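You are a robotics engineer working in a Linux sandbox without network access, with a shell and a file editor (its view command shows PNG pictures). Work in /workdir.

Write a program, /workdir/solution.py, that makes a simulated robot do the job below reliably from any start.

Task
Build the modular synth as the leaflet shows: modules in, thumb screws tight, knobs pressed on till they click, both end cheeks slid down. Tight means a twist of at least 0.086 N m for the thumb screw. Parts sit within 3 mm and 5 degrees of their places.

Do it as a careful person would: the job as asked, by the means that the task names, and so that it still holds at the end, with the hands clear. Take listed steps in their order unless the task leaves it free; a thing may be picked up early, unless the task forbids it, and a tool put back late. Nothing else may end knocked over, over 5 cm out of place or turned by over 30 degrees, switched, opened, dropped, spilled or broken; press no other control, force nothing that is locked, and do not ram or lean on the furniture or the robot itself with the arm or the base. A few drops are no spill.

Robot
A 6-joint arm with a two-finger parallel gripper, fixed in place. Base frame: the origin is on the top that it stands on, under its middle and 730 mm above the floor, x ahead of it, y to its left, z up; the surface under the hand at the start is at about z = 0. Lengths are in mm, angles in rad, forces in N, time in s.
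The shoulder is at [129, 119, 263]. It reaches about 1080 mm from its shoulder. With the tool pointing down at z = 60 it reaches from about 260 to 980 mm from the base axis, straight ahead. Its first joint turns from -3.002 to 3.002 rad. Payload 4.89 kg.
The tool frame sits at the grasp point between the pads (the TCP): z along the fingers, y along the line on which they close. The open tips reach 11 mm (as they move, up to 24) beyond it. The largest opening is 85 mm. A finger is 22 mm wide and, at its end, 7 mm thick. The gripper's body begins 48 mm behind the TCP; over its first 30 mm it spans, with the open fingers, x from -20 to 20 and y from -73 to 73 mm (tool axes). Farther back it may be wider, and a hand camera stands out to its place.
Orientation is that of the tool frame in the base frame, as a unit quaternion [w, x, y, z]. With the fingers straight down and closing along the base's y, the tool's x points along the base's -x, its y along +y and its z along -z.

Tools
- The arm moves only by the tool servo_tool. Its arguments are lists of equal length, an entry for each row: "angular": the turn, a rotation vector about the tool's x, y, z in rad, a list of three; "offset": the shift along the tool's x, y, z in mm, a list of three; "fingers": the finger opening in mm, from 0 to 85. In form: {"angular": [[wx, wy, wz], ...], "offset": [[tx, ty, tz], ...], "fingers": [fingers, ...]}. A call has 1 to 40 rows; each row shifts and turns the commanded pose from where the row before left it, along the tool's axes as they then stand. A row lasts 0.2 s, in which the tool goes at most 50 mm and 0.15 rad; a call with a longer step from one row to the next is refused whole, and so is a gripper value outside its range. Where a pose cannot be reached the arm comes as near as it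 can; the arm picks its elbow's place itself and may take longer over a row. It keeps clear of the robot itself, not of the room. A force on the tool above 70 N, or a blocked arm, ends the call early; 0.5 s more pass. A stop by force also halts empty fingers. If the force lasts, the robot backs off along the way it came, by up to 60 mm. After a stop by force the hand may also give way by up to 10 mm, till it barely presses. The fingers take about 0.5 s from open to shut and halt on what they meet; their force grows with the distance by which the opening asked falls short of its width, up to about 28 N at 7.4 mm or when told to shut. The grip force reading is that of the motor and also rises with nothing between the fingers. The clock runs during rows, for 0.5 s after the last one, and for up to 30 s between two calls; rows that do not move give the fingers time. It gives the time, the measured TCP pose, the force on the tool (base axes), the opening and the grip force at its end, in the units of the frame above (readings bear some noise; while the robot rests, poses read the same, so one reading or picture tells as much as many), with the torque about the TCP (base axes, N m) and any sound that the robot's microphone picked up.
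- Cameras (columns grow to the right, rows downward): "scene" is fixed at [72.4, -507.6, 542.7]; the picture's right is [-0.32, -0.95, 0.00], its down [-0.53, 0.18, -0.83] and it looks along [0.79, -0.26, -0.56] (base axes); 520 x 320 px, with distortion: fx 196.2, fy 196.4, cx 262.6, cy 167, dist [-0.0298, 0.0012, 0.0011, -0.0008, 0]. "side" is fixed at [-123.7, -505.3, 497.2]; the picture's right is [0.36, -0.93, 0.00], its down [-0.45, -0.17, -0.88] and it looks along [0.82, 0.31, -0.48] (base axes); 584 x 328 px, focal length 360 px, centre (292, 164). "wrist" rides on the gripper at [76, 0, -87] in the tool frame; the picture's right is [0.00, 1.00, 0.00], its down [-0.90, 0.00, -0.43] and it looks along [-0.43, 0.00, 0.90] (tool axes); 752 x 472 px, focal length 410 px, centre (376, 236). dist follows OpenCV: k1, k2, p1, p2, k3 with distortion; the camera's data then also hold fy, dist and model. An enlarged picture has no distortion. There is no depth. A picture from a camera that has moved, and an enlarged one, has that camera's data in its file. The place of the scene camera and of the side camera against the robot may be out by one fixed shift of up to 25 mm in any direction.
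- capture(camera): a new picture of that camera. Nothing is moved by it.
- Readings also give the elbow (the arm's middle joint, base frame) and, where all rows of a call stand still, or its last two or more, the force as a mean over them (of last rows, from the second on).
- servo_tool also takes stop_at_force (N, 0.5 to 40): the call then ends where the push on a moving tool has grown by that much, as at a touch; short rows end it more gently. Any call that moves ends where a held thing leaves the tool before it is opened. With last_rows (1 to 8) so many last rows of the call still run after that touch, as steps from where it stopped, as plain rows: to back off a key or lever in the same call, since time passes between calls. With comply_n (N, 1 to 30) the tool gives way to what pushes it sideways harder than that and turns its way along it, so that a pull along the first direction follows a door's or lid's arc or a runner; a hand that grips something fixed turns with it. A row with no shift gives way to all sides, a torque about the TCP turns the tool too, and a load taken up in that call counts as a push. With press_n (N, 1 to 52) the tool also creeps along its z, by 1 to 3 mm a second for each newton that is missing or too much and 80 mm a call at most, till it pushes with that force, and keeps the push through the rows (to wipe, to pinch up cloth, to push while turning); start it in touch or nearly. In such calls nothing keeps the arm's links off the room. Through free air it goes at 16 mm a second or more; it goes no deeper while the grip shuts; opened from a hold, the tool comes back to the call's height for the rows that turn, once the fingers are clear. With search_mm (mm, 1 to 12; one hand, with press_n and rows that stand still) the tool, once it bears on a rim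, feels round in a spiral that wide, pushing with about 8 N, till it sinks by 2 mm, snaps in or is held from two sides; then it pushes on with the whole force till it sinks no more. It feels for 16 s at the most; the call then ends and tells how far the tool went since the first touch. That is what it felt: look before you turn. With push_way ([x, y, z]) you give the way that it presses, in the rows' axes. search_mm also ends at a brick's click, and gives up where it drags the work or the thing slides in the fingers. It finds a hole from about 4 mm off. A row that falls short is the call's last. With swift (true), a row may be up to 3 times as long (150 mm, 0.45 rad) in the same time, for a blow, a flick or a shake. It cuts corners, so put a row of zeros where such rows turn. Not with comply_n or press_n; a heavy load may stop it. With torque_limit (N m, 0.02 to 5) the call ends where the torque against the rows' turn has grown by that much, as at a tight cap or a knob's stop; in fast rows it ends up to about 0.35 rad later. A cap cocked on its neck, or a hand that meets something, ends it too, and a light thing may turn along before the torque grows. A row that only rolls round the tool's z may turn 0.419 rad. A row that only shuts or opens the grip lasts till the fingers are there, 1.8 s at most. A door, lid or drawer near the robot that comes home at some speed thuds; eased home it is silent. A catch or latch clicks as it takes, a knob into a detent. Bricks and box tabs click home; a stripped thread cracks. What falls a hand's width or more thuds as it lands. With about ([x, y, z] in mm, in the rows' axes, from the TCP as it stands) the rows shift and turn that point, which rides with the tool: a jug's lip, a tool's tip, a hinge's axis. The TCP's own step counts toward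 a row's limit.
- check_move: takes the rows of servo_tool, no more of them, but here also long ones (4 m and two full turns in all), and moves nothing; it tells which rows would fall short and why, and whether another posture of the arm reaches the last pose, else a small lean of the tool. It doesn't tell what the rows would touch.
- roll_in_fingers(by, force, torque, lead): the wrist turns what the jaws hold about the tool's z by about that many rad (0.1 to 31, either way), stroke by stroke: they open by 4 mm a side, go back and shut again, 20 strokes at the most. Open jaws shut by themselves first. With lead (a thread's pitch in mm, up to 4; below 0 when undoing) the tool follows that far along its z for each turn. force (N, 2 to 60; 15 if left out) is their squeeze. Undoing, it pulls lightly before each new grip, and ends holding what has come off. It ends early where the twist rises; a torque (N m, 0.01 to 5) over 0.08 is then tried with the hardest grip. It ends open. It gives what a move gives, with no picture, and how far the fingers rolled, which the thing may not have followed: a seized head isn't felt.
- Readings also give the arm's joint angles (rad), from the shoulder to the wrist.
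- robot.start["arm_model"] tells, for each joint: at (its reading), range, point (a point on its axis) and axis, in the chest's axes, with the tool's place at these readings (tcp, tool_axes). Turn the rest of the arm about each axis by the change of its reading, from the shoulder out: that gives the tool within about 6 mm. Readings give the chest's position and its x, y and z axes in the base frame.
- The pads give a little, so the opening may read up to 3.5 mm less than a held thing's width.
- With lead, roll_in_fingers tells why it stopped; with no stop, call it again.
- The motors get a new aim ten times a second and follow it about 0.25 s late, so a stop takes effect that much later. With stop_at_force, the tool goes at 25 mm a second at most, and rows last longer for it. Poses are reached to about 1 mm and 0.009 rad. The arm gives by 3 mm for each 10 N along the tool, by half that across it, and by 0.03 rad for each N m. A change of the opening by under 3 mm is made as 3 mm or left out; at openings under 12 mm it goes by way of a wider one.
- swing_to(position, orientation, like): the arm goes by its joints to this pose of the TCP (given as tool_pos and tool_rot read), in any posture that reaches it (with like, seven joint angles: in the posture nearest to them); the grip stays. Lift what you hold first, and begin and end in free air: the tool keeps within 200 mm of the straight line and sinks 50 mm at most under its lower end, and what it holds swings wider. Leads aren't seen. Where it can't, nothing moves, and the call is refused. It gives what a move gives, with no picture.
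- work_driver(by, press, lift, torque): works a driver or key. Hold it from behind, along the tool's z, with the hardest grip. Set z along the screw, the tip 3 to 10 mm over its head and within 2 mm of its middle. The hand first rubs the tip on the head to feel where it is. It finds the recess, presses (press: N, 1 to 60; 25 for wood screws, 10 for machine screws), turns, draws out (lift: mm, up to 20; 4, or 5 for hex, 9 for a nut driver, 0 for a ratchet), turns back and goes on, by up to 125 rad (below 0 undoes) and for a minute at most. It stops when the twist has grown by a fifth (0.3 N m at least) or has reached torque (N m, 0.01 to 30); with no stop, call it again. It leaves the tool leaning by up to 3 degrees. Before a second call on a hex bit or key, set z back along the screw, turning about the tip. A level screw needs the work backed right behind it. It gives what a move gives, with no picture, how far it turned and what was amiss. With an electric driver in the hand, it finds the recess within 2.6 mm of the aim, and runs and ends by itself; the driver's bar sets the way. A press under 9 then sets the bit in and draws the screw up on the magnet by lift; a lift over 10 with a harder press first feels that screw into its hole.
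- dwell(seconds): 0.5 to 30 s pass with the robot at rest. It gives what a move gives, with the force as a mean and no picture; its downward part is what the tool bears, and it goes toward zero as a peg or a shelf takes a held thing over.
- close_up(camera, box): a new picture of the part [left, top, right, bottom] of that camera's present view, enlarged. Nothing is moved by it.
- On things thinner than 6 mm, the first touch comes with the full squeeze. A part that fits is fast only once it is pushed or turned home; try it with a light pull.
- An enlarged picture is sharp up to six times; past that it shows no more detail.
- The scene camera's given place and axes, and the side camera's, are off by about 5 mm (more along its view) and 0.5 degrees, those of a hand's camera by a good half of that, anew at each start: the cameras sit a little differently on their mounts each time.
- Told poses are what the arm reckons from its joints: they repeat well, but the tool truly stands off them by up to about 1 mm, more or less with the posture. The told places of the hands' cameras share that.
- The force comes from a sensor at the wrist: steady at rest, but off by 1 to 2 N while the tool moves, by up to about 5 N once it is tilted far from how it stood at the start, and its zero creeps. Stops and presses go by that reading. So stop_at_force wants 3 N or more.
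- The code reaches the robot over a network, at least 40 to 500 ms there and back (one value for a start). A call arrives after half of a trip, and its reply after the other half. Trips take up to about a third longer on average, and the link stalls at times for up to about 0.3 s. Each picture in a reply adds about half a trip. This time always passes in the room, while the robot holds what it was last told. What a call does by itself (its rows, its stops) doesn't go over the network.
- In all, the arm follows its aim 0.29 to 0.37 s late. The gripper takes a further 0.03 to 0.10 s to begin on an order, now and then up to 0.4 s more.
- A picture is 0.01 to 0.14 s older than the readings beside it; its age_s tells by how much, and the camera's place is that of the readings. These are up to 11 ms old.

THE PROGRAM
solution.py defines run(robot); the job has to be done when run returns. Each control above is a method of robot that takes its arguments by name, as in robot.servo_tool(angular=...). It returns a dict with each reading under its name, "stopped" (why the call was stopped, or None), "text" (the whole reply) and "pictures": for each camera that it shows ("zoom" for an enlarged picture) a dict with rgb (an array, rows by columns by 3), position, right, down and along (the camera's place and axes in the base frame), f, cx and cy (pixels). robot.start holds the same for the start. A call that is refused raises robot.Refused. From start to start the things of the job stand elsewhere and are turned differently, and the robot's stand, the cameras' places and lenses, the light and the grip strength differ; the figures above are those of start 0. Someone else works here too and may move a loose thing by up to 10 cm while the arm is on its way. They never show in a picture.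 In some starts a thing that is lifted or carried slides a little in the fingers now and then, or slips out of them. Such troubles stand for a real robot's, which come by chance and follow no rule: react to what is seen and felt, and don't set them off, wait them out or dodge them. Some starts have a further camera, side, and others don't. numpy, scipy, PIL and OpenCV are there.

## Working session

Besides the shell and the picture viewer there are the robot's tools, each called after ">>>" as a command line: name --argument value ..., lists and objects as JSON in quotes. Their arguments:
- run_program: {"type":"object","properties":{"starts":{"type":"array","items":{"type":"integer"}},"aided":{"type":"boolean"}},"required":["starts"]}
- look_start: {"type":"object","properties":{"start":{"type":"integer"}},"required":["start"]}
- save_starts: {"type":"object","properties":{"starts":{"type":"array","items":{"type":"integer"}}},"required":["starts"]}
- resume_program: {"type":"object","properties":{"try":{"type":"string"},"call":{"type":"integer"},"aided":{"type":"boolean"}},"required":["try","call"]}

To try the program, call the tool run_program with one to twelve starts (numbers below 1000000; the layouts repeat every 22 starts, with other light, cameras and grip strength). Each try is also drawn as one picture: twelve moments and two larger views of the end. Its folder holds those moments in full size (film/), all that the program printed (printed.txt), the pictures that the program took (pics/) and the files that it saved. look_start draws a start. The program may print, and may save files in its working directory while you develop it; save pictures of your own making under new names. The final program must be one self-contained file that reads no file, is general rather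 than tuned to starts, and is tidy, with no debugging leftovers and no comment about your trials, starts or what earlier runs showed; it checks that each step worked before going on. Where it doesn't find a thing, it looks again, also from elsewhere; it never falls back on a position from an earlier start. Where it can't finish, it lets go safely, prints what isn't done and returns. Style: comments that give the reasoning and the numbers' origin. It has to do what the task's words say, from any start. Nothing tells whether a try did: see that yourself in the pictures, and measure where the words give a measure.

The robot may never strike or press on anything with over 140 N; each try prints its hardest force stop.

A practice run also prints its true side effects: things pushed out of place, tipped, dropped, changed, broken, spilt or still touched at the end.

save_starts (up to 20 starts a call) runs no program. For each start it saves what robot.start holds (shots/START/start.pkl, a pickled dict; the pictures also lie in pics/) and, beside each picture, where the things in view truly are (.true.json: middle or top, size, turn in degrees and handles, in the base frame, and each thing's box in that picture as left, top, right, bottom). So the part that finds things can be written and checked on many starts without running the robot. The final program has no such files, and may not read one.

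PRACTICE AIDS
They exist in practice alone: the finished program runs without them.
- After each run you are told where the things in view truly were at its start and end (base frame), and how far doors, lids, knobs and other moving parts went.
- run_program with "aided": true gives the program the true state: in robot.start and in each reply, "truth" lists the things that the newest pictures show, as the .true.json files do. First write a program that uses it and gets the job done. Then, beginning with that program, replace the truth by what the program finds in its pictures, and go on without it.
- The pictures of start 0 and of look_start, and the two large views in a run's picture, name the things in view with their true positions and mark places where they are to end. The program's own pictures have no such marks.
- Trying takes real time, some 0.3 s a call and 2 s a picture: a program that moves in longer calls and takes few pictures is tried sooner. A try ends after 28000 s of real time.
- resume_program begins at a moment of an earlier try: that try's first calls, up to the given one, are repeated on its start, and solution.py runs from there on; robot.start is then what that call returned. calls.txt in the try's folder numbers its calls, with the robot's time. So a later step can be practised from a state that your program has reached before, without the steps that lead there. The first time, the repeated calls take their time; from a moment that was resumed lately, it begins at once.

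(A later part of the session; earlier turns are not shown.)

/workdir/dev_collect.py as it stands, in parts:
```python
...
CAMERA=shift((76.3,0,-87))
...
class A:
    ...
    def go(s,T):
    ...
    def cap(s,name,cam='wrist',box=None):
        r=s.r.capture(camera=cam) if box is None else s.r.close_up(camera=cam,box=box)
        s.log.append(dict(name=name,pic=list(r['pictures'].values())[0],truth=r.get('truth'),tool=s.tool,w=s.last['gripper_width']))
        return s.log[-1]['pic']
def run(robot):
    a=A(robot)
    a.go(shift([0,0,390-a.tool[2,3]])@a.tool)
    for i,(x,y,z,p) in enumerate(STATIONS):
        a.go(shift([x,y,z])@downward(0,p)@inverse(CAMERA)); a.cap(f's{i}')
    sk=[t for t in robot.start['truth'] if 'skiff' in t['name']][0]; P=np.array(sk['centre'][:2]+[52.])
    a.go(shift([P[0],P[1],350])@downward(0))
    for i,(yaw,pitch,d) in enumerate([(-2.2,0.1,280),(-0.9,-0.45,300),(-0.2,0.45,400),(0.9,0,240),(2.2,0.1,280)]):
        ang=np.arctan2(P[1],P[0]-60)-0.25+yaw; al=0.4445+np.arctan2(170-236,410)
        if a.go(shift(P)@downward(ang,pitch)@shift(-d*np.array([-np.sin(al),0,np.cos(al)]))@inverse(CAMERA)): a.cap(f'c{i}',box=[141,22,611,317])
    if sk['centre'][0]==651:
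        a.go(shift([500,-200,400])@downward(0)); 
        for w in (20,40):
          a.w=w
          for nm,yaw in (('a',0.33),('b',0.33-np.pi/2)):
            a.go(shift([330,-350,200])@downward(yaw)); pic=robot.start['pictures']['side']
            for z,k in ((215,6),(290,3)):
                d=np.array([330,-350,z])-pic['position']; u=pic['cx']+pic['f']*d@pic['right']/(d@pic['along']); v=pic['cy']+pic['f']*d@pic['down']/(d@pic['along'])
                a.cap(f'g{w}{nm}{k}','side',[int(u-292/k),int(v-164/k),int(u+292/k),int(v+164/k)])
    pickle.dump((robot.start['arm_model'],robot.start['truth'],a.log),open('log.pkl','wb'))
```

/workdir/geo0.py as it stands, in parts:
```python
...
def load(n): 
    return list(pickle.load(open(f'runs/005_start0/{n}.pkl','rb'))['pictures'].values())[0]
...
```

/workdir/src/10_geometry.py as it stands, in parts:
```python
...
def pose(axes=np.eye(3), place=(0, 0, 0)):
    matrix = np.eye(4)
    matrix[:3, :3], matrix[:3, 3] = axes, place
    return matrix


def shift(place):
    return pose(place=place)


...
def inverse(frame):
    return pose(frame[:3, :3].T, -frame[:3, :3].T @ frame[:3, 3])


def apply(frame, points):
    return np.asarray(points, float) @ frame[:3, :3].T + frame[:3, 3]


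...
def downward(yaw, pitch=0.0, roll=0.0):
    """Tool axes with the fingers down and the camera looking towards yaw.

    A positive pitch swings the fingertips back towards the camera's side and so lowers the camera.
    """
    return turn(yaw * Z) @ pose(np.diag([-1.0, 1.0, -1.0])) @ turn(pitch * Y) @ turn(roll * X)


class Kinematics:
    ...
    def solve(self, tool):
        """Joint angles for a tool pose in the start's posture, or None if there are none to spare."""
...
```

View /workdir/v/a.png

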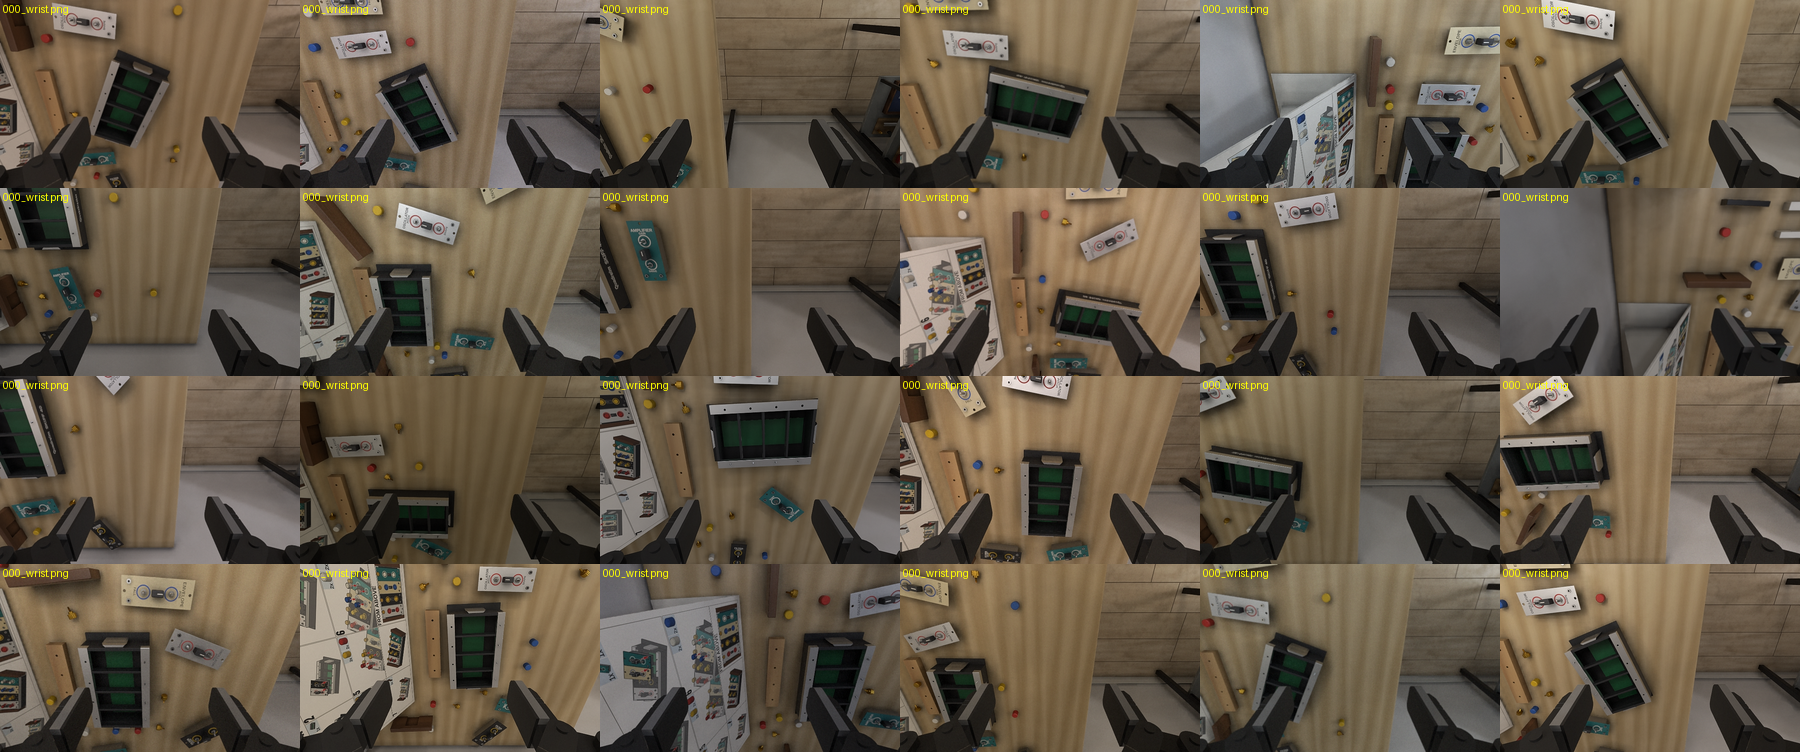

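View /workdir/v/b.png

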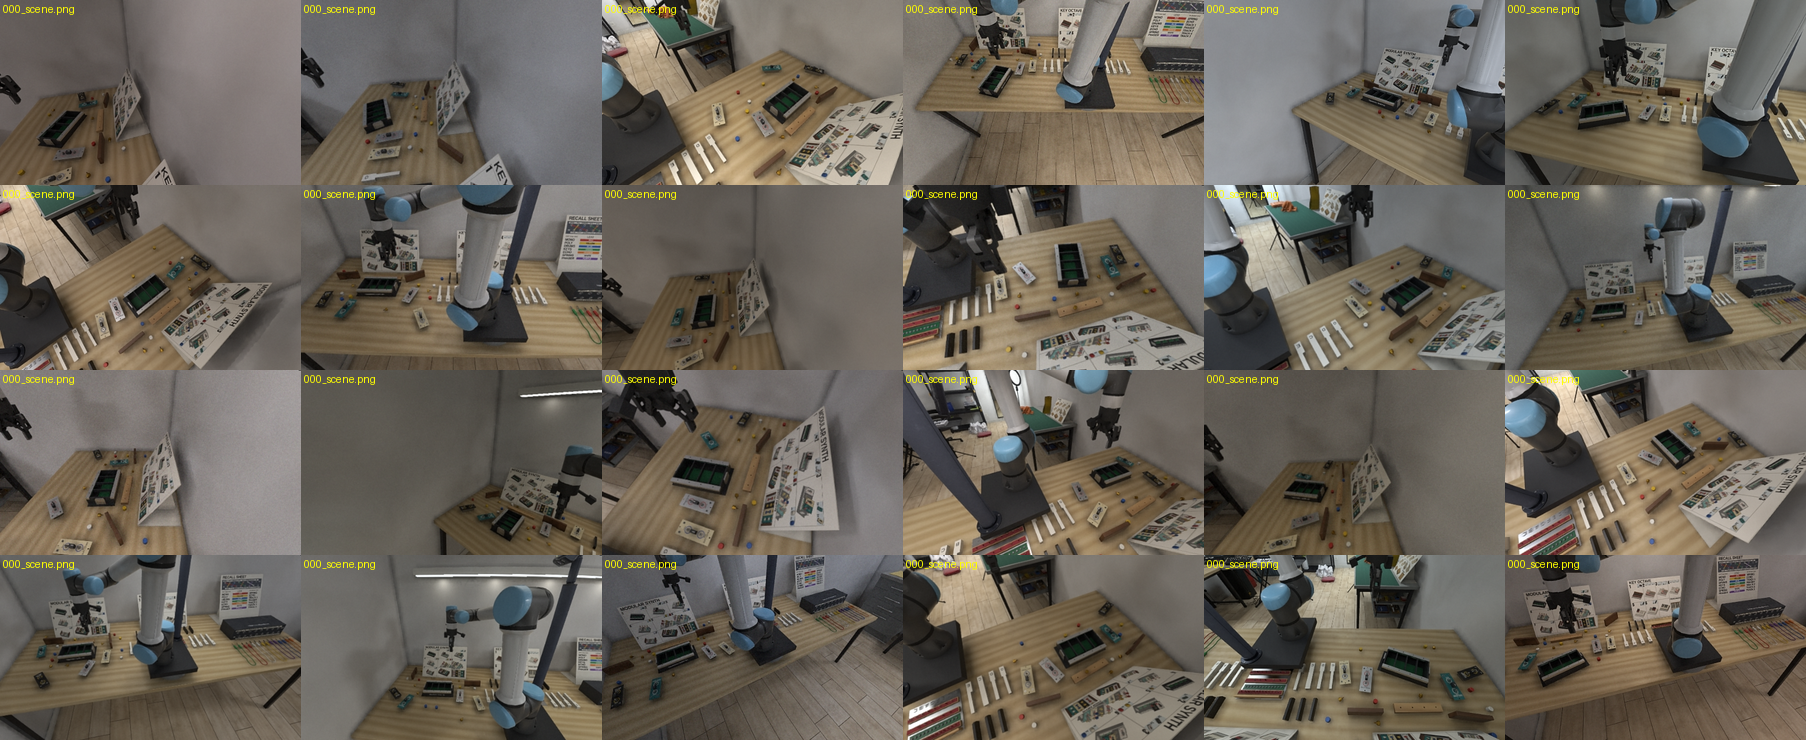

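```bash
cd /workdir && python - <<'E'
s=open('dev_collect.py').read()
i=s.index("    if sk['centre'][0]==651:"); j=s.index("    pickle.dump(")
s=s[:i]+'''    seen=[]
    for l in a.log[:8]:
        for t in l['truth']:
            if 'skiff' not in t['name'] and not any(t['name']==o['name'] and t['centre']==o['centre'] for o in seen): seen.append(t)
    rng=np.random.default_rng(int(P[0])); a.w=36.
    for k,t in enumerate(sorted(seen,key=lambda t:t['centre'][0])):
        C=np.array(t['centre'],float); rad=np.arctan2(C[1],C[0]-60); small='knob' in t['name'] or 'screw' in t['name']
        if C[0]<330: rad=-1.6
        for yaw,pitch in [(rng.uniform(-.7,.7),-0.6 if 'screw' in t['name'] and C[0]>480 and C[1]>-380 else 0),(0,-.3),(0,-.6),(0,-.8)]:
            T=shift(C)@downward(rad+yaw,pitch)@shift((0,0,-115 if small else -150))
            if a.K.solve(T) is not None: break
        else: continue
        up=shift([min(T[0,3],800),max(T[1,3],-330),260])@pose(T[:3,:3])
        if C[1]<-380: a.go(up)
        a.go(T); cam=T@CAMERA; q=apply(inverse(cam),C); al=0.4445
        v=236+410*(-q[0]*np.cos(al)-q[2]*np.sin(al))/(-q[0]*np.sin(al)+q[2]*np.cos(al)); z=4 if small else 1.6
        v=np.clip(v,236/z,472-236/z)
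        a.cap(f'p{k} '+t['name'],box=[int(376-376/z),int(v-236/z),int(376+376/z),int(v+236/z)]); a.log[-1]['thing']=t
        if C[1]<-380: a.go(up)
'''+s[j:]
open('dev_collect.py','w').write(s)
E
cat src/10_geometry.py dev_collect.py > solution.py
```

```text
(no output)
```

>>> run_program --starts '[3,4,5,6,7,8,9,10,11,12]' --aided true

```text
start 3: the program ran to its end; ended at 118 s after 68 calls; force stops 0; side effects: none; picture: runs/011_start3/film.png
truly, at the start (base frame, mm): synth skiff middle [612.0, -115.0, 30.0], turned -105.0 degrees; oscillator module middle [466.0, -229.0, 24.0], turned 175.0 degrees; filter module middle [948.0, -327.0, 24.0], turned 178.0 degrees; envelope module middle [375.0, -258.0, 24.0], turned -179.0 degrees; amplifier module middle [792.0, -282.0, 24.0], turned -19.0 degrees; wooden end cheek middle [917.0, -531.0, 28.0], turned 175.0 degrees; wooden end cheek middle [427.0, -421.0, 28.0], turned -106.0 degrees; thumb screw middle [799.0, -385.0, 8.0], turned 126.0 degrees; thumb screw middle [799.0, -156.0, 8.0], turned 3.0 degrees; thumb screw middle [506.0, -345.0, 8.0], turned 43.0 degrees; thumb screw middle [336.0, -363.0, 8.0], turned -172.0 degrees; red knob middle [875.0, -332.0, 9.0], turned -51.0 degrees; red knob middle [523.0, -454.0, 9.0], turned -121.0 degrees; yellow knob middle [1014.0, -362.0, 9.0], turned 59.0 degrees; yellow knob middle [397.0, -351.0, 9.0], turned 17.0 degrees; blue knob middle [911.0, -419.0, 9.0], turned -90.0 degrees
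truly, at the end (base frame, mm): synth skiff middle [612.0, -115.0, 30.0], turned -105.0 degrees; oscillator module middle [466.0, -229.0, 24.0], turned 175.0 degrees; filter module middle [948.0, -327.0, 24.0], turned 178.0 degrees; envelope module middle [375.0, -258.0, 24.0], turned -179.0 degrees; amplifier module middle [792.0, -282.0, 24.0], turned -19.0 degrees; wooden end cheek middle [917.0, -531.0, 28.0], turned 175.0 degrees; wooden end cheek middle [427.0, -421.0, 28.0], turned -106.0 degrees; thumb screw middle [799.0, -385.0, 8.0], turned 126.0 degrees; thumb screw middle [799.0, -156.0, 8.0], turned 3.0 degrees; thumb screw middle [506.0, -345.0, 8.0], turned 43.0 degrees; thumb screw middle [336.0, -363.0, 8.0], turned -172.0 degrees; red knob middle [875.0, -332.0, 9.0], turned -51.0 degrees; red knob middle [523.0, -454.0, 9.0], turned -121.0 degrees; yellow knob middle [1014.0, -362.0, 9.0], turned 59.0 degrees; yellow knob middle [397.0, -351.0, 9.0], turned 17.0 degrees; blue knob middle [911.0, -419.0, 9.0], turned -90.0 degrees

start 4: the program ran to its end; ended at 109 s after 68 calls; force stops 0; side effects: none; picture: runs/011_start4/film.png
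truly, at the start (base frame, mm): synth skiff middle [640.0, -249.0, 30.0], turned 179.0 degrees; oscillator module middle [441.0, -241.0, 24.0], turned 179.0 degrees; filter module middle [920.0, -62.0, 24.0], turned -141.0 degrees; envelope module middle [325.0, -208.0, 24.0], turned -179.0 degrees; amplifier module middle [844.0, -212.0, 24.0], turned -176.0 degrees; wooden end cheek middle [798.0, -371.0, 28.0], turned -102.0 degrees; wooden end cheek middle [388.0, -413.0, 28.0], turned -91.0 degrees; thumb screw middle [547.0, -89.0, 8.0], turned -30.0 degrees; thumb screw middle [306.0, -109.0, 8.0], turned -59.0 degrees; red knob middle [591.0, -124.0, 9.0], turned -157.0 degrees; red knob middle [436.0, -367.0, 9.0], turned 139.0 degrees; yellow knob middle [924.0, -459.0, 9.0], turned 97.0 degrees; yellow knob middle [478.0, -365.0, 9.0], turned 34.0 degrees; blue knob middle [1014.0, -339.0, 9.0], turned -94.0 degrees; blue knob middle [485.0, -134.0, 9.0], turned -132.0 degrees; white knob middle [927.0, -291.0, 9.0], turned 173.0 degrees
truly, at the end (base frame, mm): synth skiff middle [640.0, -249.0, 30.0], turned 179.0 degrees; oscillator module middle [441.0, -241.0, 24.0], turned 179.0 degrees; filter module middle [920.0, -62.0, 24.0], turned -141.0 degrees; envelope module middle [325.0, -208.0, 24.0], turned -179.0 degrees; amplifier module middle [844.0, -212.0, 24.0], turned -176.0 degrees; wooden end cheek middle [798.0, -371.0, 28.0], turned -102.0 degrees; wooden end cheek middle [388.0, -413.0, 28.0], turned -91.0 degrees; thumb screw middle [547.0, -89.0, 8.0], turned -30.0 degrees; thumb screw middle [306.0, -109.0, 8.0], turned -59.0 degrees; red knob middle [591.0, -124.0, 9.0], turned -157.0 degrees; red knob middle [436.0, -367.0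, 9.0], turned 139.0 degrees; yellow knob middle [924.0, -459.0, 9.0], turned 97.0 degrees; yellow knob middle [478.0, -365.0, 9.0], turned 34.0 degrees; blue knob middle [1014.0, -339.0, 9.0], turned -94.0 degrees; blue knob middle [485.0, -134.0, 9.0], turned -132.0 degrees; white knob middle [927.0, -291.0, 9.0], turned 173.0 degrees

start 5: the program ran to its end; ended at 102 s after 66 calls; force stops 1, the hardest at 70 N; side effects: none; picture: runs/011_start5/film.png
truly, at the start (base frame, mm): synth skiff middle [636.0, -117.0, 30.0], turned 28.0 degrees; oscillator module middle [419.0, -180.0, 24.0], turned 170.0 degrees; filter module middle [970.0, -105.0, 24.0], turned -6.0 degrees; envelope module middle [327.0, -189.0, 24.0], turned -176.0 degrees; amplifier module middle [843.0, -193.0, 24.0], turned -178.0 degrees; wooden end cheek middle [891.0, -368.0, 28.0], turned 56.0 degrees; wooden end cheek middle [345.0, -393.0, 28.0], turned -87.0 degrees; thumb screw middle [783.0, -400.0, 8.0], turned 17.0 degrees; thumb screw middle [459.0, -332.0, 8.0], turned -49.0 degrees; thumb screw middle [503.0, -293.0, 8.0], turned 134.0 degrees; red knob middle [777.0, -302.0, 9.0], turned 24.0 degrees; red knob middle [222.0, -366.0, 9.0], turned 178.0 degrees; yellow knob middle [839.0, -289.0, 9.0], turned 123.0 degrees; yellow knob middle [258.0, -316.0, 9.0], turned 9.0 degrees; blue knob middle [886.0, -95.0, 9.0], turned -133.0 degrees; blue knob middle [347.0, -283.0, 9.0], turned -97.0 degrees
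truly, at the end (base frame, mm): synth skiff middle [636.0, -117.0, 30.0], turned 28.0 degrees; oscillator module middle [419.0, -180.0, 24.0], turned 170.0 degrees; filter module middle [970.0, -105.0, 24.0], turned -6.0 degrees; envelope module middle [327.0, -189.0, 24.0], turned -176.0 degrees; amplifier module middle [843.0, -193.0, 24.0], turned -178.0 degrees; wooden end cheek middle [891.0, -368.0, 28.0], turned 56.0 degrees; wooden end cheek middle [345.0, -393.0, 28.0], turned -87.0 degrees; thumb screw middle [783.0, -400.0, 8.0], turned 17.0 degrees; thumb screw middle [459.0, -332.0, 8.0], turned -49.0 degrees; thumb screw middle [503.0, -293.0, 8.0], turned 134.0 degrees; red knob middle [777.0, -302.0, 9.0], turned 24.0 degrees; red knob middle [222.0, -366.0, 9.0], turned 178.0 degrees; yellow knob middle [839.0, -289.0, 9.0], turned 123.0 degrees; yellow knob middle [258.0, -316.0, 9.0], turned 9.0 degrees; blue knob middle [886.0, -95.0, 9.0], turned -133.0 degrees; blue knob middle [347.0, -283.0, 9.0], turned -97.0 degrees
short [ 842.68001261 -519.21312797  117.86369625] , 0.0001, 1.0]]
stops so far: 1, the hardest at 70 N
stopped in row 8: the force on the tool passed its limit at 70 N (the readings are from after the stop); the commanded pose is now the measured one

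start 6: the program ran to its end; ended at 118 s after 70 calls; force stops 0; side effects: none; picture: runs/011_start6/film.png
truly, at the start (base frame, mm): synth skiff middle [540.0, -285.0, 30.0], turned -179.0 degrees; oscillator module middle [361.0, -251.0, 24.0], turned 169.0 degrees; filter module middle [933.0, -334.0, 24.0], turned 8.0 degrees; envelope module middle [260.0, -276.0, 24.0], turned 164.0 degrees; amplifier module middle [769.0, -280.0, 24.0], turned 100.0 degrees; wooden end cheek middle [802.0, -448.0, 28.0], turned -90.0 degrees; wooden end cheek middle [335.0, -438.0, 28.0], turned -90.0 degrees; thumb screw middle [804.0, -366.0, 8.0], turned -128.0 degrees; thumb screw middle [760.0, -410.0, 8.0], turned -98.0 degrees; thumb screw middle [357.0, -500.0, 8.0], turned -92.0 degrees; thumb screw middle [423.0, -548.0, 8.0], turned -102.0 degrees; red knob middle [790.0, -209.0, 9.0], turned -52.0 degrees; red knob middle [179.0, -438.0, 9.0], turned 140.0 degrees; yellow knob middle [787.0, -49.0, 9.0], turned -72.0 degrees; yellow knob middle [546.0, -139.0, 9.0], turned 124.0 degrees; blue knob middle [861.0, -368.0, 9.0], turned 133.0 degrees
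truly, at the end (base frame, mm): synth skiff middle [540.0, -285.0, 30.0], turned -179.0 degrees; oscillator module middle [361.0, -251.0, 24.0], turned 169.0 degrees; filter module middle [933.0, -334.0, 24.0], turned 8.0 degrees; envelope module middle [260.0, -276.0, 24.0], turned 164.0 degrees; amplifier module middle [769.0, -280.0, 24.0], turned 100.0 degrees; wooden end cheek middle [802.0, -448.0, 28.0], turned -90.0 degrees; wooden end cheek middle [335.0, -438.0, 28.0], turned -90.0 degrees; thumb screw middle [804.0, -366.0, 8.0], turned -128.0 degrees; thumb screw middle [760.0, -410.0, 8.0], turned -98.0 degrees; thumb screw middle [357.0, -500.0, 8.0], turned -92.0 degrees; thumb screw middle [423.0, -548.0, 8.0], turned -102.0 degrees; red knob middle [790.0, -209.0, 9.0], turned -52.0 degrees; red knob middle [179.0, -438.0, 9.0], turned 140.0 degrees; yellow knob middle [787.0, -49.0, 9.0], turned -72.0 degrees; yellow knob middle [546.0, -139.0, 9.0], turned 124.0 degrees; blue knob middle [861.0, -368.0, 9.0], turned 133.0 degrees

start 7: the program ran to its end; ended at 118 s after 64 calls; force stops 0; side effects: none; picture: runs/011_start7/film.png
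truly, at the start (base frame, mm): synth skiff middle [675.0, -262.0, 30.0], turned -180.0 degrees; oscillator module middle [455.0, -195.0, 24.0], turned 163.0 degrees; filter module middle [958.0, -147.0, 24.0], turned -172.0 degrees; envelope module middle [365.0, -27.0, 24.0], turned -154.0 degrees; amplifier module middle [791.0, -80.0, 24.0], turned 171.0 degrees; wooden end cheek middle [927.0, -370.0, 28.0], turned -82.0 degrees; wooden end cheek middle [464.0, -374.0, 28.0], turned 121.0 degrees; thumb screw middle [859.0, -291.0, 8.0], turned 27.0 degrees; thumb screw middle [354.0, -250.0, 8.0], turned 12.0 degrees; thumb screw middle [578.0, -89.0, 8.0], turned -153.0 degrees; red knob middle [1010.0, -443.0, 9.0], turned 152.0 degrees; red knob middle [338.0, -186.0, 9.0], turned 102.0 degrees; yellow knob middle [827.0, -187.0, 9.0], turned -120.0 degrees; yellow knob middle [428.0, -301.0, 9.0], turned -104.0 degrees; blue knob middle [870.0, -164.0, 9.0], turned 128.0 degrees; blue knob middle [279.0, -373.0, 9.0], turned -102.0 degrees
truly, at the end (base frame, mm): synth skiff middle [675.0, -262.0, 30.0], turned -180.0 degrees; oscillator module middle [455.0, -195.0, 24.0], turned 163.0 degrees; filter module middle [958.0, -147.0, 24.0], turned -172.0 degrees; envelope module middle [365.0, -27.0, 24.0], turned -154.0 degrees; amplifier module middle [791.0, -80.0, 24.0], turned 171.0 degrees; wooden end cheek middle [927.0, -370.0, 28.0], turned -82.0 degrees; wooden end cheek middle [464.0, -374.0, 28.0], turned 121.0 degrees; thumb screw middle [859.0, -291.0, 8.0], turned 27.0 degrees; thumb screw middle [922.0, -451.0, 8.0], turned 147.0 degrees; thumb screw middle [354.0, -250.0, 8.0], turned 12.0 degrees; thumb screw middle [578.0, -89.0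, 8.0], turned -153.0 degrees; red knob middle [1010.0, -443.0, 9.0], turned 152.0 degrees; red knob middle [338.0, -186.0, 9.0], turned 102.0 degrees; yellow knob middle [827.0, -187.0, 9.0], turned -120.0 degrees; yellow knob middle [428.0, -301.0, 9.0], turned -104.0 degrees; blue knob middle [870.0, -164.0, 9.0], turned 128.0 degrees
no ik [ 738.55922783 -334.7513145   335.03358283]

start 8: the program ran to its end; ended at 147 s after 84 calls; force stops 0; side effects: none; picture: runs/011_start8/film.png
truly, at the start (base frame, mm): synth skiff middle [610.0, -283.0, 30.0], turned 180.0 degrees; oscillator module middle [416.0, -171.0, 24.0], turned 1.0 degrees; filter module middle [961.0, -211.0, 24.0], turned -3.0 degrees; envelope module middle [313.0, -246.0, 24.0], turned -161.0 degrees; amplifier module middle [580.0, -116.0, 24.0], turned 91.0 degrees; wooden end cheek middle [818.0, -445.0, 28.0], turned -89.0 degrees; wooden end cheek middle [354.0, -401.0, 28.0], turned -117.0 degrees; thumb screw middle [808.0, -331.0, 8.0], turned 19.0 degrees; thumb screw middle [493.0, -174.0, 8.0], turned 90.0 degrees; thumb screw middle [441.0, -334.0, 8.0], turned 86.0 degrees; red knob middle [404.0, -305.0, 9.0], turned 108.0 degrees; yellow knob middle [770.0, -397.0, 9.0], turned -165.0 degrees; yellow knob middle [251.0, -462.0, 9.0], turned 170.0 degrees; blue knob middle [904.0, -305.0, 9.0], turned -44.0 degrees; blue knob middle [464.0, -457.0, 9.0], turned 117.0 degrees; white knob middle [799.0, -288.0, 9.0], turned -43.0 degrees
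truly, at the end (base frame, mm): synth skiff middle [610.0, -283.0, 30.0], turned 180.0 degrees; oscillator module middle [416.0, -171.0, 24.0], turned 1.0 degrees; filter module middle [961.0, -211.0, 24.0], turned -3.0 degrees; envelope module middle [313.0, -246.0, 24.0], turned -161.0 degrees; amplifier module middle [580.0, -116.0, 24.0], turned 91.0 degrees; wooden end cheek middle [818.0, -445.0, 28.0], turned -89.0 degrees; wooden end cheek middle [354.0, -401.0, 28.0], turned -117.0 degrees; thumb screw middle [493.0, -174.0, 8.0], turned 90.0 degrees; thumb screw middle [441.0, -334.0, 8.0], turned 86.0 degrees; red knob middle [1002.0, -441.0, 9.0], turned 89.0 degrees; red knob middle [404.0, -305.0, 9.0], turned 108.0 degrees; yellow knob middle [770.0, -397.0, 9.0], turned -165.0 degrees; yellow knob middle [251.0, -462.0, 9.0], turned 170.0 degrees; blue knob middle [904.0, -305.0, 9.0], turned -44.0 degrees; blue knob middle [464.0, -457.0, 9.0], turned 117.0 degrees; white knob middle [542.0, -463.0, 9.0], turned 34.0 degrees

start 9: the program ran to its end; ended at 92 s after 64 calls; force stops 0; side effects: none; picture: runs/011_start9/film.png
truly, at the start (base frame, mm): synth skiff middle [586.0, -146.0, 30.0], turned -102.0 degrees; oscillator module middle [354.0, -139.0, 24.0], turned -154.0 degrees; filter module middle [852.0, -159.0, 24.0], turned -7.0 degrees; envelope module middle [238.0, -182.0, 24.0], turned 2.0 degrees; amplifier module middle [776.0, -215.0, 24.0], turned -180.0 degrees; wooden end cheek middle [830.0, -324.0, 28.0], turned -82.0 degrees; wooden end cheek middle [359.0, -356.0, 28.0], turned -95.0 degrees; thumb screw middle [705.0, -255.0, 8.0], turned 94.0 degrees; thumb screw middle [565.0,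 -311.0, 8.0], turned 42.0 degrees; thumb screw middle [535.0, -368.0, 20.0], turned 0.0 degrees; thumb screw middle [315.0, -239.0, 8.0], turned -107.0 degrees; red knob middle [926.0, -390.0, 9.0], turned 167.0 degrees; red knob middle [296.0, -292.0, 9.0], turned -61.0 degrees; yellow knob middle [886.0, -385.0, 9.0], turned -126.0 degrees; yellow knob middle [242.0, -448.0, 9.0], turned -127.0 degrees; blue knob middle [930.0, -240.0, 9.0], turned -42.0 degrees
truly, at the end (base frame, mm): synth skiff middle [586.0, -146.0, 30.0], turned -102.0 degrees; oscillator module middle [354.0, -139.0, 24.0], turned -154.0 degrees; filter module middle [852.0, -159.0, 24.0], turned -7.0 degrees; envelope module middle [238.0, -182.0, 24.0], turned 2.0 degrees; amplifier module middle [776.0, -215.0, 24.0], turned -180.0 degrees; wooden end cheek middle [830.0, -324.0, 28.0], turned -82.0 degrees; wooden end cheek middle [359.0, -356.0, 28.0], turned -95.0 degrees; thumb screw middle [705.0, -255.0, 8.0], turned 94.0 degrees; thumb screw middle [565.0, -311.0, 8.0], turned 42.0 degrees; thumb screw middle [535.0, -368.0, 20.0], turned 0.0 degrees; thumb screw middle [315.0, -239.0, 8.0], turned -107.0 degrees; red knob middle [926.0, -390.0, 9.0], turned 167.0 degrees; red knob middle [296.0, -292.0, 9.0], turned -61.0 degrees; yellow knob middle [886.0, -385.0, 9.0], turned -126.0 degrees; yellow knob middle [242.0, -448.0, 9.0], turned -127.0 degrees; blue knob middle [930.0, -240.0, 9.0], turned -42.0 degrees

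start 10: the program ran to its end; ended at 121 s after 64 calls; force stops 0; side effects: none; picture: runs/011_start10/film.png
truly, at the start (base frame, mm): synth skiff middle [710.0, -233.0, 30.0], turned 180.0 degrees; oscillator module middle [546.0, -50.0, 24.0], turned 8.0 degrees; filter module middle [1042.0, -115.0, 24.0], turned -72.0 degrees; envelope module middle [451.0, -143.0, 24.0], turned -179.0 degrees; amplifier module middle [1040.0, -260.0, 24.0], turned -69.0 degrees; wooden end cheek middle [910.0, -244.0, 28.0], turned 19.0 degrees; wooden end cheek middle [544.0, -349.0, 28.0], turned -93.0 degrees; thumb screw middle [759.0, -119.0, 8.0], turned -93.0 degrees; thumb screw middle [754.0, -382.0, 20.0], turned 0.0 degrees; thumb screw middle [543.0, -398.0, 8.0], turned -180.0 degrees; thumb screw middle [444.0, -388.0, 8.0], turned 76.0 degrees; red knob middle [828.0, -17.0, 9.0], turned 96.0 degrees; red knob middle [457.0, -475.0, 9.0], turned -19.0 degrees; yellow knob middle [1015.0, -374.0, 9.0], turned -112.0 degrees; yellow knob middle [523.0, -162.0, 9.0], turned -26.0 degrees; blue knob middle [893.0, -9.0, 9.0], turned 52.0 degrees
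truly, at the end (base frame, mm): synth skiff middle [710.0, -233.0, 30.0], turned 180.0 degrees; oscillator module middle [546.0, -50.0, 24.0], turned 8.0 degrees; filter module middle [1042.0, -115.0, 24.0], turned -72.0 degrees; envelope module middle [451.0, -143.0, 24.0], turned -179.0 degrees; amplifier module middle [1040.0, -260.0, 24.0], turned -69.0 degrees; wooden end cheek middle [910.0, -244.0, 28.0], turned 19.0 degrees; wooden end cheek middle [544.0, -349.0, 28.0], turned -93.0 degrees; thumb screw middle [759.0, -119.0, 8.0], turned -93.0 degrees; thumb screw middle [754.0, -382.0, 20.0], turned 0.0 degrees; thumb screw middle [543.0, -398.0, 8.0], turned -180.0 degrees; thumb screw middle [444.0, -388.0, 8.0], turned 76.0 degrees; red knob middle [828.0, -17.0, 9.0], turned 96.0 degrees; red knob middle [457.0, -475.0, 9.0], turned -19.0 degrees; yellow knob middle [1015.0, -374.0, 9.0], turned -112.0 degrees; yellow knob middle [523.0, -162.0, 9.0], turned -26.0 degrees; blue knob middle [893.0, -9.0, 9.0], turned 52.0 degrees
no ik [ 777.70665499 -301.90818582  335.03358283]

start 11: the program ran to its end; ended at 112 s after 68 calls; force stops 0; side effects: none; picture: runs/011_start11/film.png
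truly, at the start (base frame, mm): synth skiff middle [619.0, -252.0, 30.0], turned 178.0 degrees; oscillator module middle [401.0, -143.0, 24.0], turned -10.0 degrees; filter module middle [914.0, -229.0, 24.0], turned 3.0 degrees; envelope module middle [307.0, -204.0, 24.0], turned -179.0 degrees; amplifier module middle [828.0, -242.0, 24.0], turned 2.0 degrees; wooden end cheek middle [869.0, -378.0, 28.0], turned -136.0 degrees; wooden end cheek middle [333.0, -411.0, 28.0], turned 0.0 degrees; thumb screw middle [767.0, -409.0, 8.0], turned -2.0 degrees; thumb screw middle [391.0, -310.0, 8.0], turned 80.0 degrees; thumb screw middle [504.0, -57.0, 8.0], turned -177.0 degrees; red knob middle [805.0, -124.0, 9.0], turned 175.0 degrees; red knob middle [231.0, -400.0, 9.0], turned 123.0 degrees; yellow knob middle [655.0, -134.0, 9.0], turned 77.0 degrees; yellow knob middle [398.0, -375.0, 9.0], turned 14.0 degrees; blue knob middle [920.0, -475.0, 9.0], turned 144.0 degrees; blue knob middle [305.0, -312.0, 9.0], turned 169.0 degrees
truly, at the end (base frame, mm): synth skiff middle [619.0, -252.0, 30.0], turned 178.0 degrees; oscillator module middle [401.0, -143.0, 24.0], turned -10.0 degrees; filter module middle [914.0, -229.0, 24.0], turned 3.0 degrees; envelope module middle [307.0, -204.0, 24.0], turned -179.0 degrees; amplifier module middle [828.0, -242.0, 24.0], turned 2.0 degrees; wooden end cheek middle [869.0, -378.0, 28.0], turned -136.0 degrees; wooden end cheek middle [333.0, -411.0, 28.0], turned 0.0 degrees; thumb screw middle [1008.0, -326.0, 8.0], turned 54.0 degrees; thumb screw middle [767.0, -409.0, 8.0], turned -2.0 degrees; thumb screw middle [391.0, -310.0, 8.0], turned 80.0 degrees; thumb screw middle [504.0, -57.0, 8.0], turned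 -177.0 degrees; red knob middle [805.0, -124.0, 9.0], turned 175.0 degrees; red knob middle [231.0, -400.0, 9.0], turned 123.0 degrees; yellow knob middle [655.0, -134.0, 9.0], turned 77.0 degrees; blue knob middle [920.0, -475.0, 9.0], turned 144.0 degrees; blue knob middle [305.0, -312.0, 9.0], turned 169.0 degrees

start 12: the program ran to its end; ended at 124 s after 68 calls; force stops 2, the hardest at 100 N; side effects: none; picture: runs/011_start12/film.png
truly, at the start (base frame, mm): synth skiff middle [569.0, -246.0, 30.0], turned -177.0 degrees; oscillator module middle [424.0, -37.0, 24.0], turned -48.0 degrees; filter module middle [903.0, -78.0, 24.0], turned 121.0 degrees; envelope module middle [253.0, -216.0, 24.0], turned 176.0 degrees; amplifier module middle [795.0, -273.0, 24.0], turned -170.0 degrees; wooden end cheek middle [875.0, -377.0, 28.0], turned -84.0 degrees; wooden end cheek middle [328.0, -349.0, 28.0], turned -53.0 degrees; thumb screw middle [784.0, -168.0, 8.0], turned -34.0 degrees; thumb screw middle [722.0, -378.0, 8.0], turned -168.0 degrees; thumb screw middle [567.0, -122.0, 8.0], turned 126.0 degrees; thumb screw middle [397.0, -268.0, 8.0], turned 92.0 degrees; red knob middle [899.0, -218.0, 9.0], turned 60.0 degrees; red knob middle [201.0, -398.0, 9.0], turned -124.0 degrees; yellow knob middle [904.0, -313.0, 9.0], turned 120.0 degrees; yellow knob middle [433.0, -373.0, 9.0], turned -1.0 degrees; blue knob middle [903.0, -453.0, 9.0], turned 61.0 degrees
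truly, at the end (base frame, mm): synth skiff middle [570.0, -246.0, 30.0], turned -178.0 degrees; oscillator module middle [424.0, -37.0, 24.0], turned -48.0 degrees; filter module middle [903.0, -78.0, 24.0], turned 121.0 degrees; envelope module middle [253.0, -216.0, 24.0], turned 176.0 degrees; amplifier module middle [795.0, -273.0, 24.0], turned -170.0 degrees; wooden end cheek middle [875.0, -377.0, 28.0], turned -84.0 degrees; wooden end cheek middle [328.0, -349.0, 28.0], turned -53.0 degrees; thumb screw middle [722.0, -378.0, 8.0], turned -168.0 degrees; thumb screw middle [496.0, -139.0, 8.0], turned 58.0 degrees; thumb screw middle [397.0, -268.0, 8.0], turned 92.0 degrees; red knob middle [899.0, -218.0, 9.0], turned 60.0 degrees; red knob middle [201.0, -398.0, 9.0], turned -124.0 degrees; yellow knob middle [904.0, -313.0, 9.0], turned 120.0 degrees; yellow knob middle [433.0, -373.0, 9.0], turned -1.0 degrees; blue knob middle [903.0, -453.0, 9.0], turned 61.0 degrees; blue knob middle [286.0, -482.0, 9.0], turned -83.0 degrees
short [ 657.42484233 -384.81603701  102.91359571] 0.0, 0.0, 1.0]]
stops so far: 1, the hardest at 70 N
stopped in row 6: the force on the tool passed its limit at 70 N (the readings are from after the stop); the commanded pose is now the measured one
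short [ 952. -205.  124.] 0.0002, 1.0]]
stops so far: 2, the hardest at 100 N
stopped in row 6: the force on the tool passed its limit at 100 N (the readings are from after the stop); the commanded pose is now the measured one
```

```bash
cd /workdir && python - <<'E'
import pickle,numpy as np
np.set_printoptions(precision=0,suppress=True)
m,tr,log=pickle.load(open('runs/011_start12/log.pkl','rb'))
for l in log[8:]:
    print(l['name'],l['tool'][:3,3],np.round(l['tool'][:3,2]*100),l.get('thing',{}).get('centre'),[t['centre'] for t in l['truth'] if 'screw' in t['name'] and abs(t['centre'][1]+130)<20])
E
```

```text
c0 [ 554. -249.  234.] [  10.    2. -100.] None [[567.0, -122.0, 8.0]]
c1 [ 572. -151.  229.] [ -1. -44. -90.] None [[567.0, -122.0, 8.0]]
c2 [ 628. -322.  335.] [-27.  34. -90.] None [[567.0, -122.0, 8.0]]
c3 [ 578. -245.  195.] [  -0.    1. -100.] None [[567.0, -122.0, 8.0]]
c4 [ 570. -230.  233.] [  -1.  -10. -100.] None [[567.0, -122.0, 8.0]]
p0 red knob [ 201. -398.  124.] [  -1.    0. -100.] [201.0, -398.0, 9.0] [[567.0, -122.0, 8.0]]
p1 envelope module [ 254. -216.  174.] [   0.    0. -100.] [253.0, -216.0, 24.0] [[567.0, -122.0, 8.0]]
p2 blue knob [ 286. -482.  124.] [   0.    0. -100.] [286.0, -482.0, 9.0] [[567.0, -122.0, 8.0]]
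p3 wooden end cheek [ 328. -349.  179.] [  -0.    0. -100.] [328.0, -349.0, 28.0] [[567.0, -122.0, 8.0]]
p4 thumb screw [ 397. -268.  123.] [   0.   -1. -100.] [397.0, -268.0, 8.0] [[567.0, -122.0, 8.0]]
p5 oscillator module [424. -37. 174.] [  -0.    1. -100.] [424.0, -37.0, 24.0] [[567.0, -122.0, 8.0]]
p6 yellow knob [ 434. -373.  125.] [   0.   -0. -100.] [433.0, -373.0, 9.0] [[567.0, -122.0, 8.0]]
p7 thumb screw [523. -73. 104.] [ 38. -42. -82.] [567.0, -122.0, 8.0] [[567.0, -122.0, 8.0]]
p8 thumb screw [ 623. -199.   78.] [ 40. -16. -90.] [722.0, -378.0, 8.0] [[496.0, -139.0, 8.0]]
p9 thumb screw [ 723. -146.  103.] [ 53. -19. -83.] [784.0, -168.0, 8.0] [[496.0, -139.0, 8.0]]
p10 amplifier module [ 795. -274.  174.] [   0.   -0. -100.] [795.0, -273.0, 24.0] [[496.0, -139.0, 8.0]]
p11 wooden end cheek [ 875. -377.  178.] [  -1.   -0. -100.] [875.0, -377.0, 28.0] [[496.0, -139.0, 8.0]]
p12 red knob [ 899. -217.  124.] [   1.    0. -100.] [899.0, -218.0, 9.0] [[496.0, -139.0, 8.0]]
p13 filter module [903. -78. 174.] [   0.    0. -100.] [903.0, -78.0, 24.0] [[496.0, -139.0, 8.0]]
p14 blue knob [ 873. -437.  119.] [ 26. -14. -96.] [903.0, -453.0, 9.0] [[496.0, -139.0, 8.0]]
p15 yellow knob [ 904. -313.  124.] [   0.    0. -100.] [904.0, -313.0, 9.0] [[496.0, -139.0, 8.0]]
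p16 white knob [ 964. -220.  190.] [ 21.   1. -98.] [952.0, -205.0, 9.0] [[496.0, -139.0, 8.0]]
```

View /workdir/runs/011_start12/film.png

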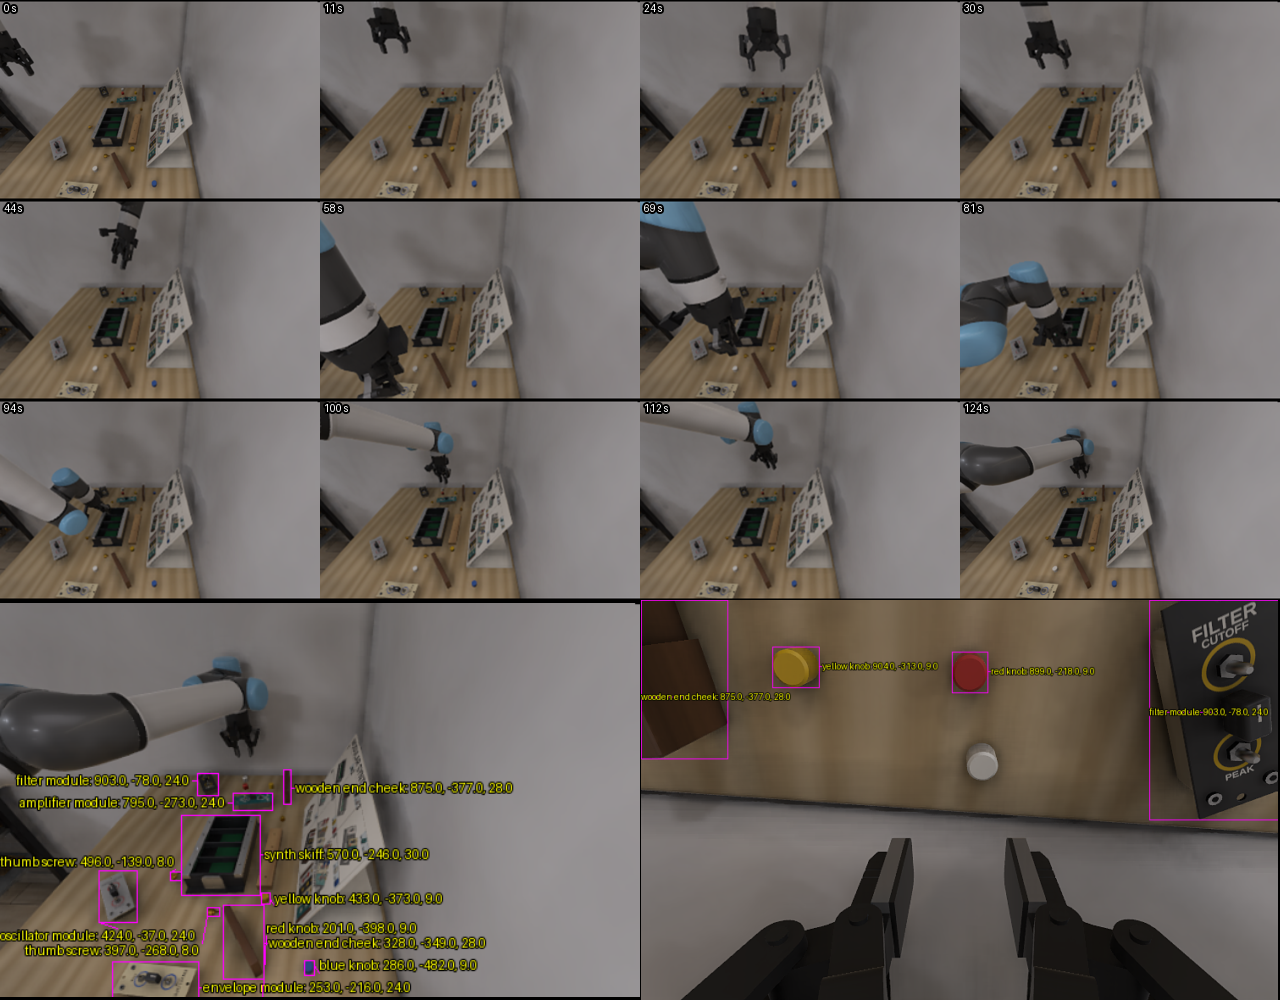

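```bash
cd /workdir
mkdir -p data && for s in 0 1 2; do cp runs/010_start$s/log.pkl data/log$s.pkl; done; for s in 3 4 5 6 7 8 9 10 11 12; do cp runs/011_start$s/log.pkl data/log$s.pkl; done
python - <<'E'
import pickle,cv2,numpy as np
m,tr,log=pickle.load(open('data/log3.pkl','rb'))
print({k:v for k,v in log[0]['pic'].items() if k!='rgb'})
ims=[]
for s,names in ((3,('oscill','filter','envelope','amplif','cheek')),(9,('screw','red','white','yellow'))):
    m,tr,log=pickle.load(open(f'data/log{s}.pkl','rb'))
    for n in names:
        ims+=[l['pic']['rgb'] for l in log if n in l['name']][:4 if n=='screw' else 1]
ims=ims[:12]
while len(ims)<12: ims.append(ims[0]*0)
M=np.vstack([np.hstack(ims[i:i+3]) for i in range(0,12,3)])
cv2.imwrite('v/a.png',cv2.resize(M[...,::-1],None,fx=.8,fy=.8,interpolation=cv2.INTER_AREA))
E
```

```text
{'position': array([ 249.5, -129.6,  481.1]), 'right': array([-1.e-03,  1.e+00,  1.e-04]), 'down': array([9.704e-01, 9.000e-04, 2.416e-01]), 'along': array([ 2.416e-01,  3.000e-04, -9.704e-01]), 'f': 410.1, 'cx': 376.0, 'cy': 236.0, 'age_s': 0.121}
```

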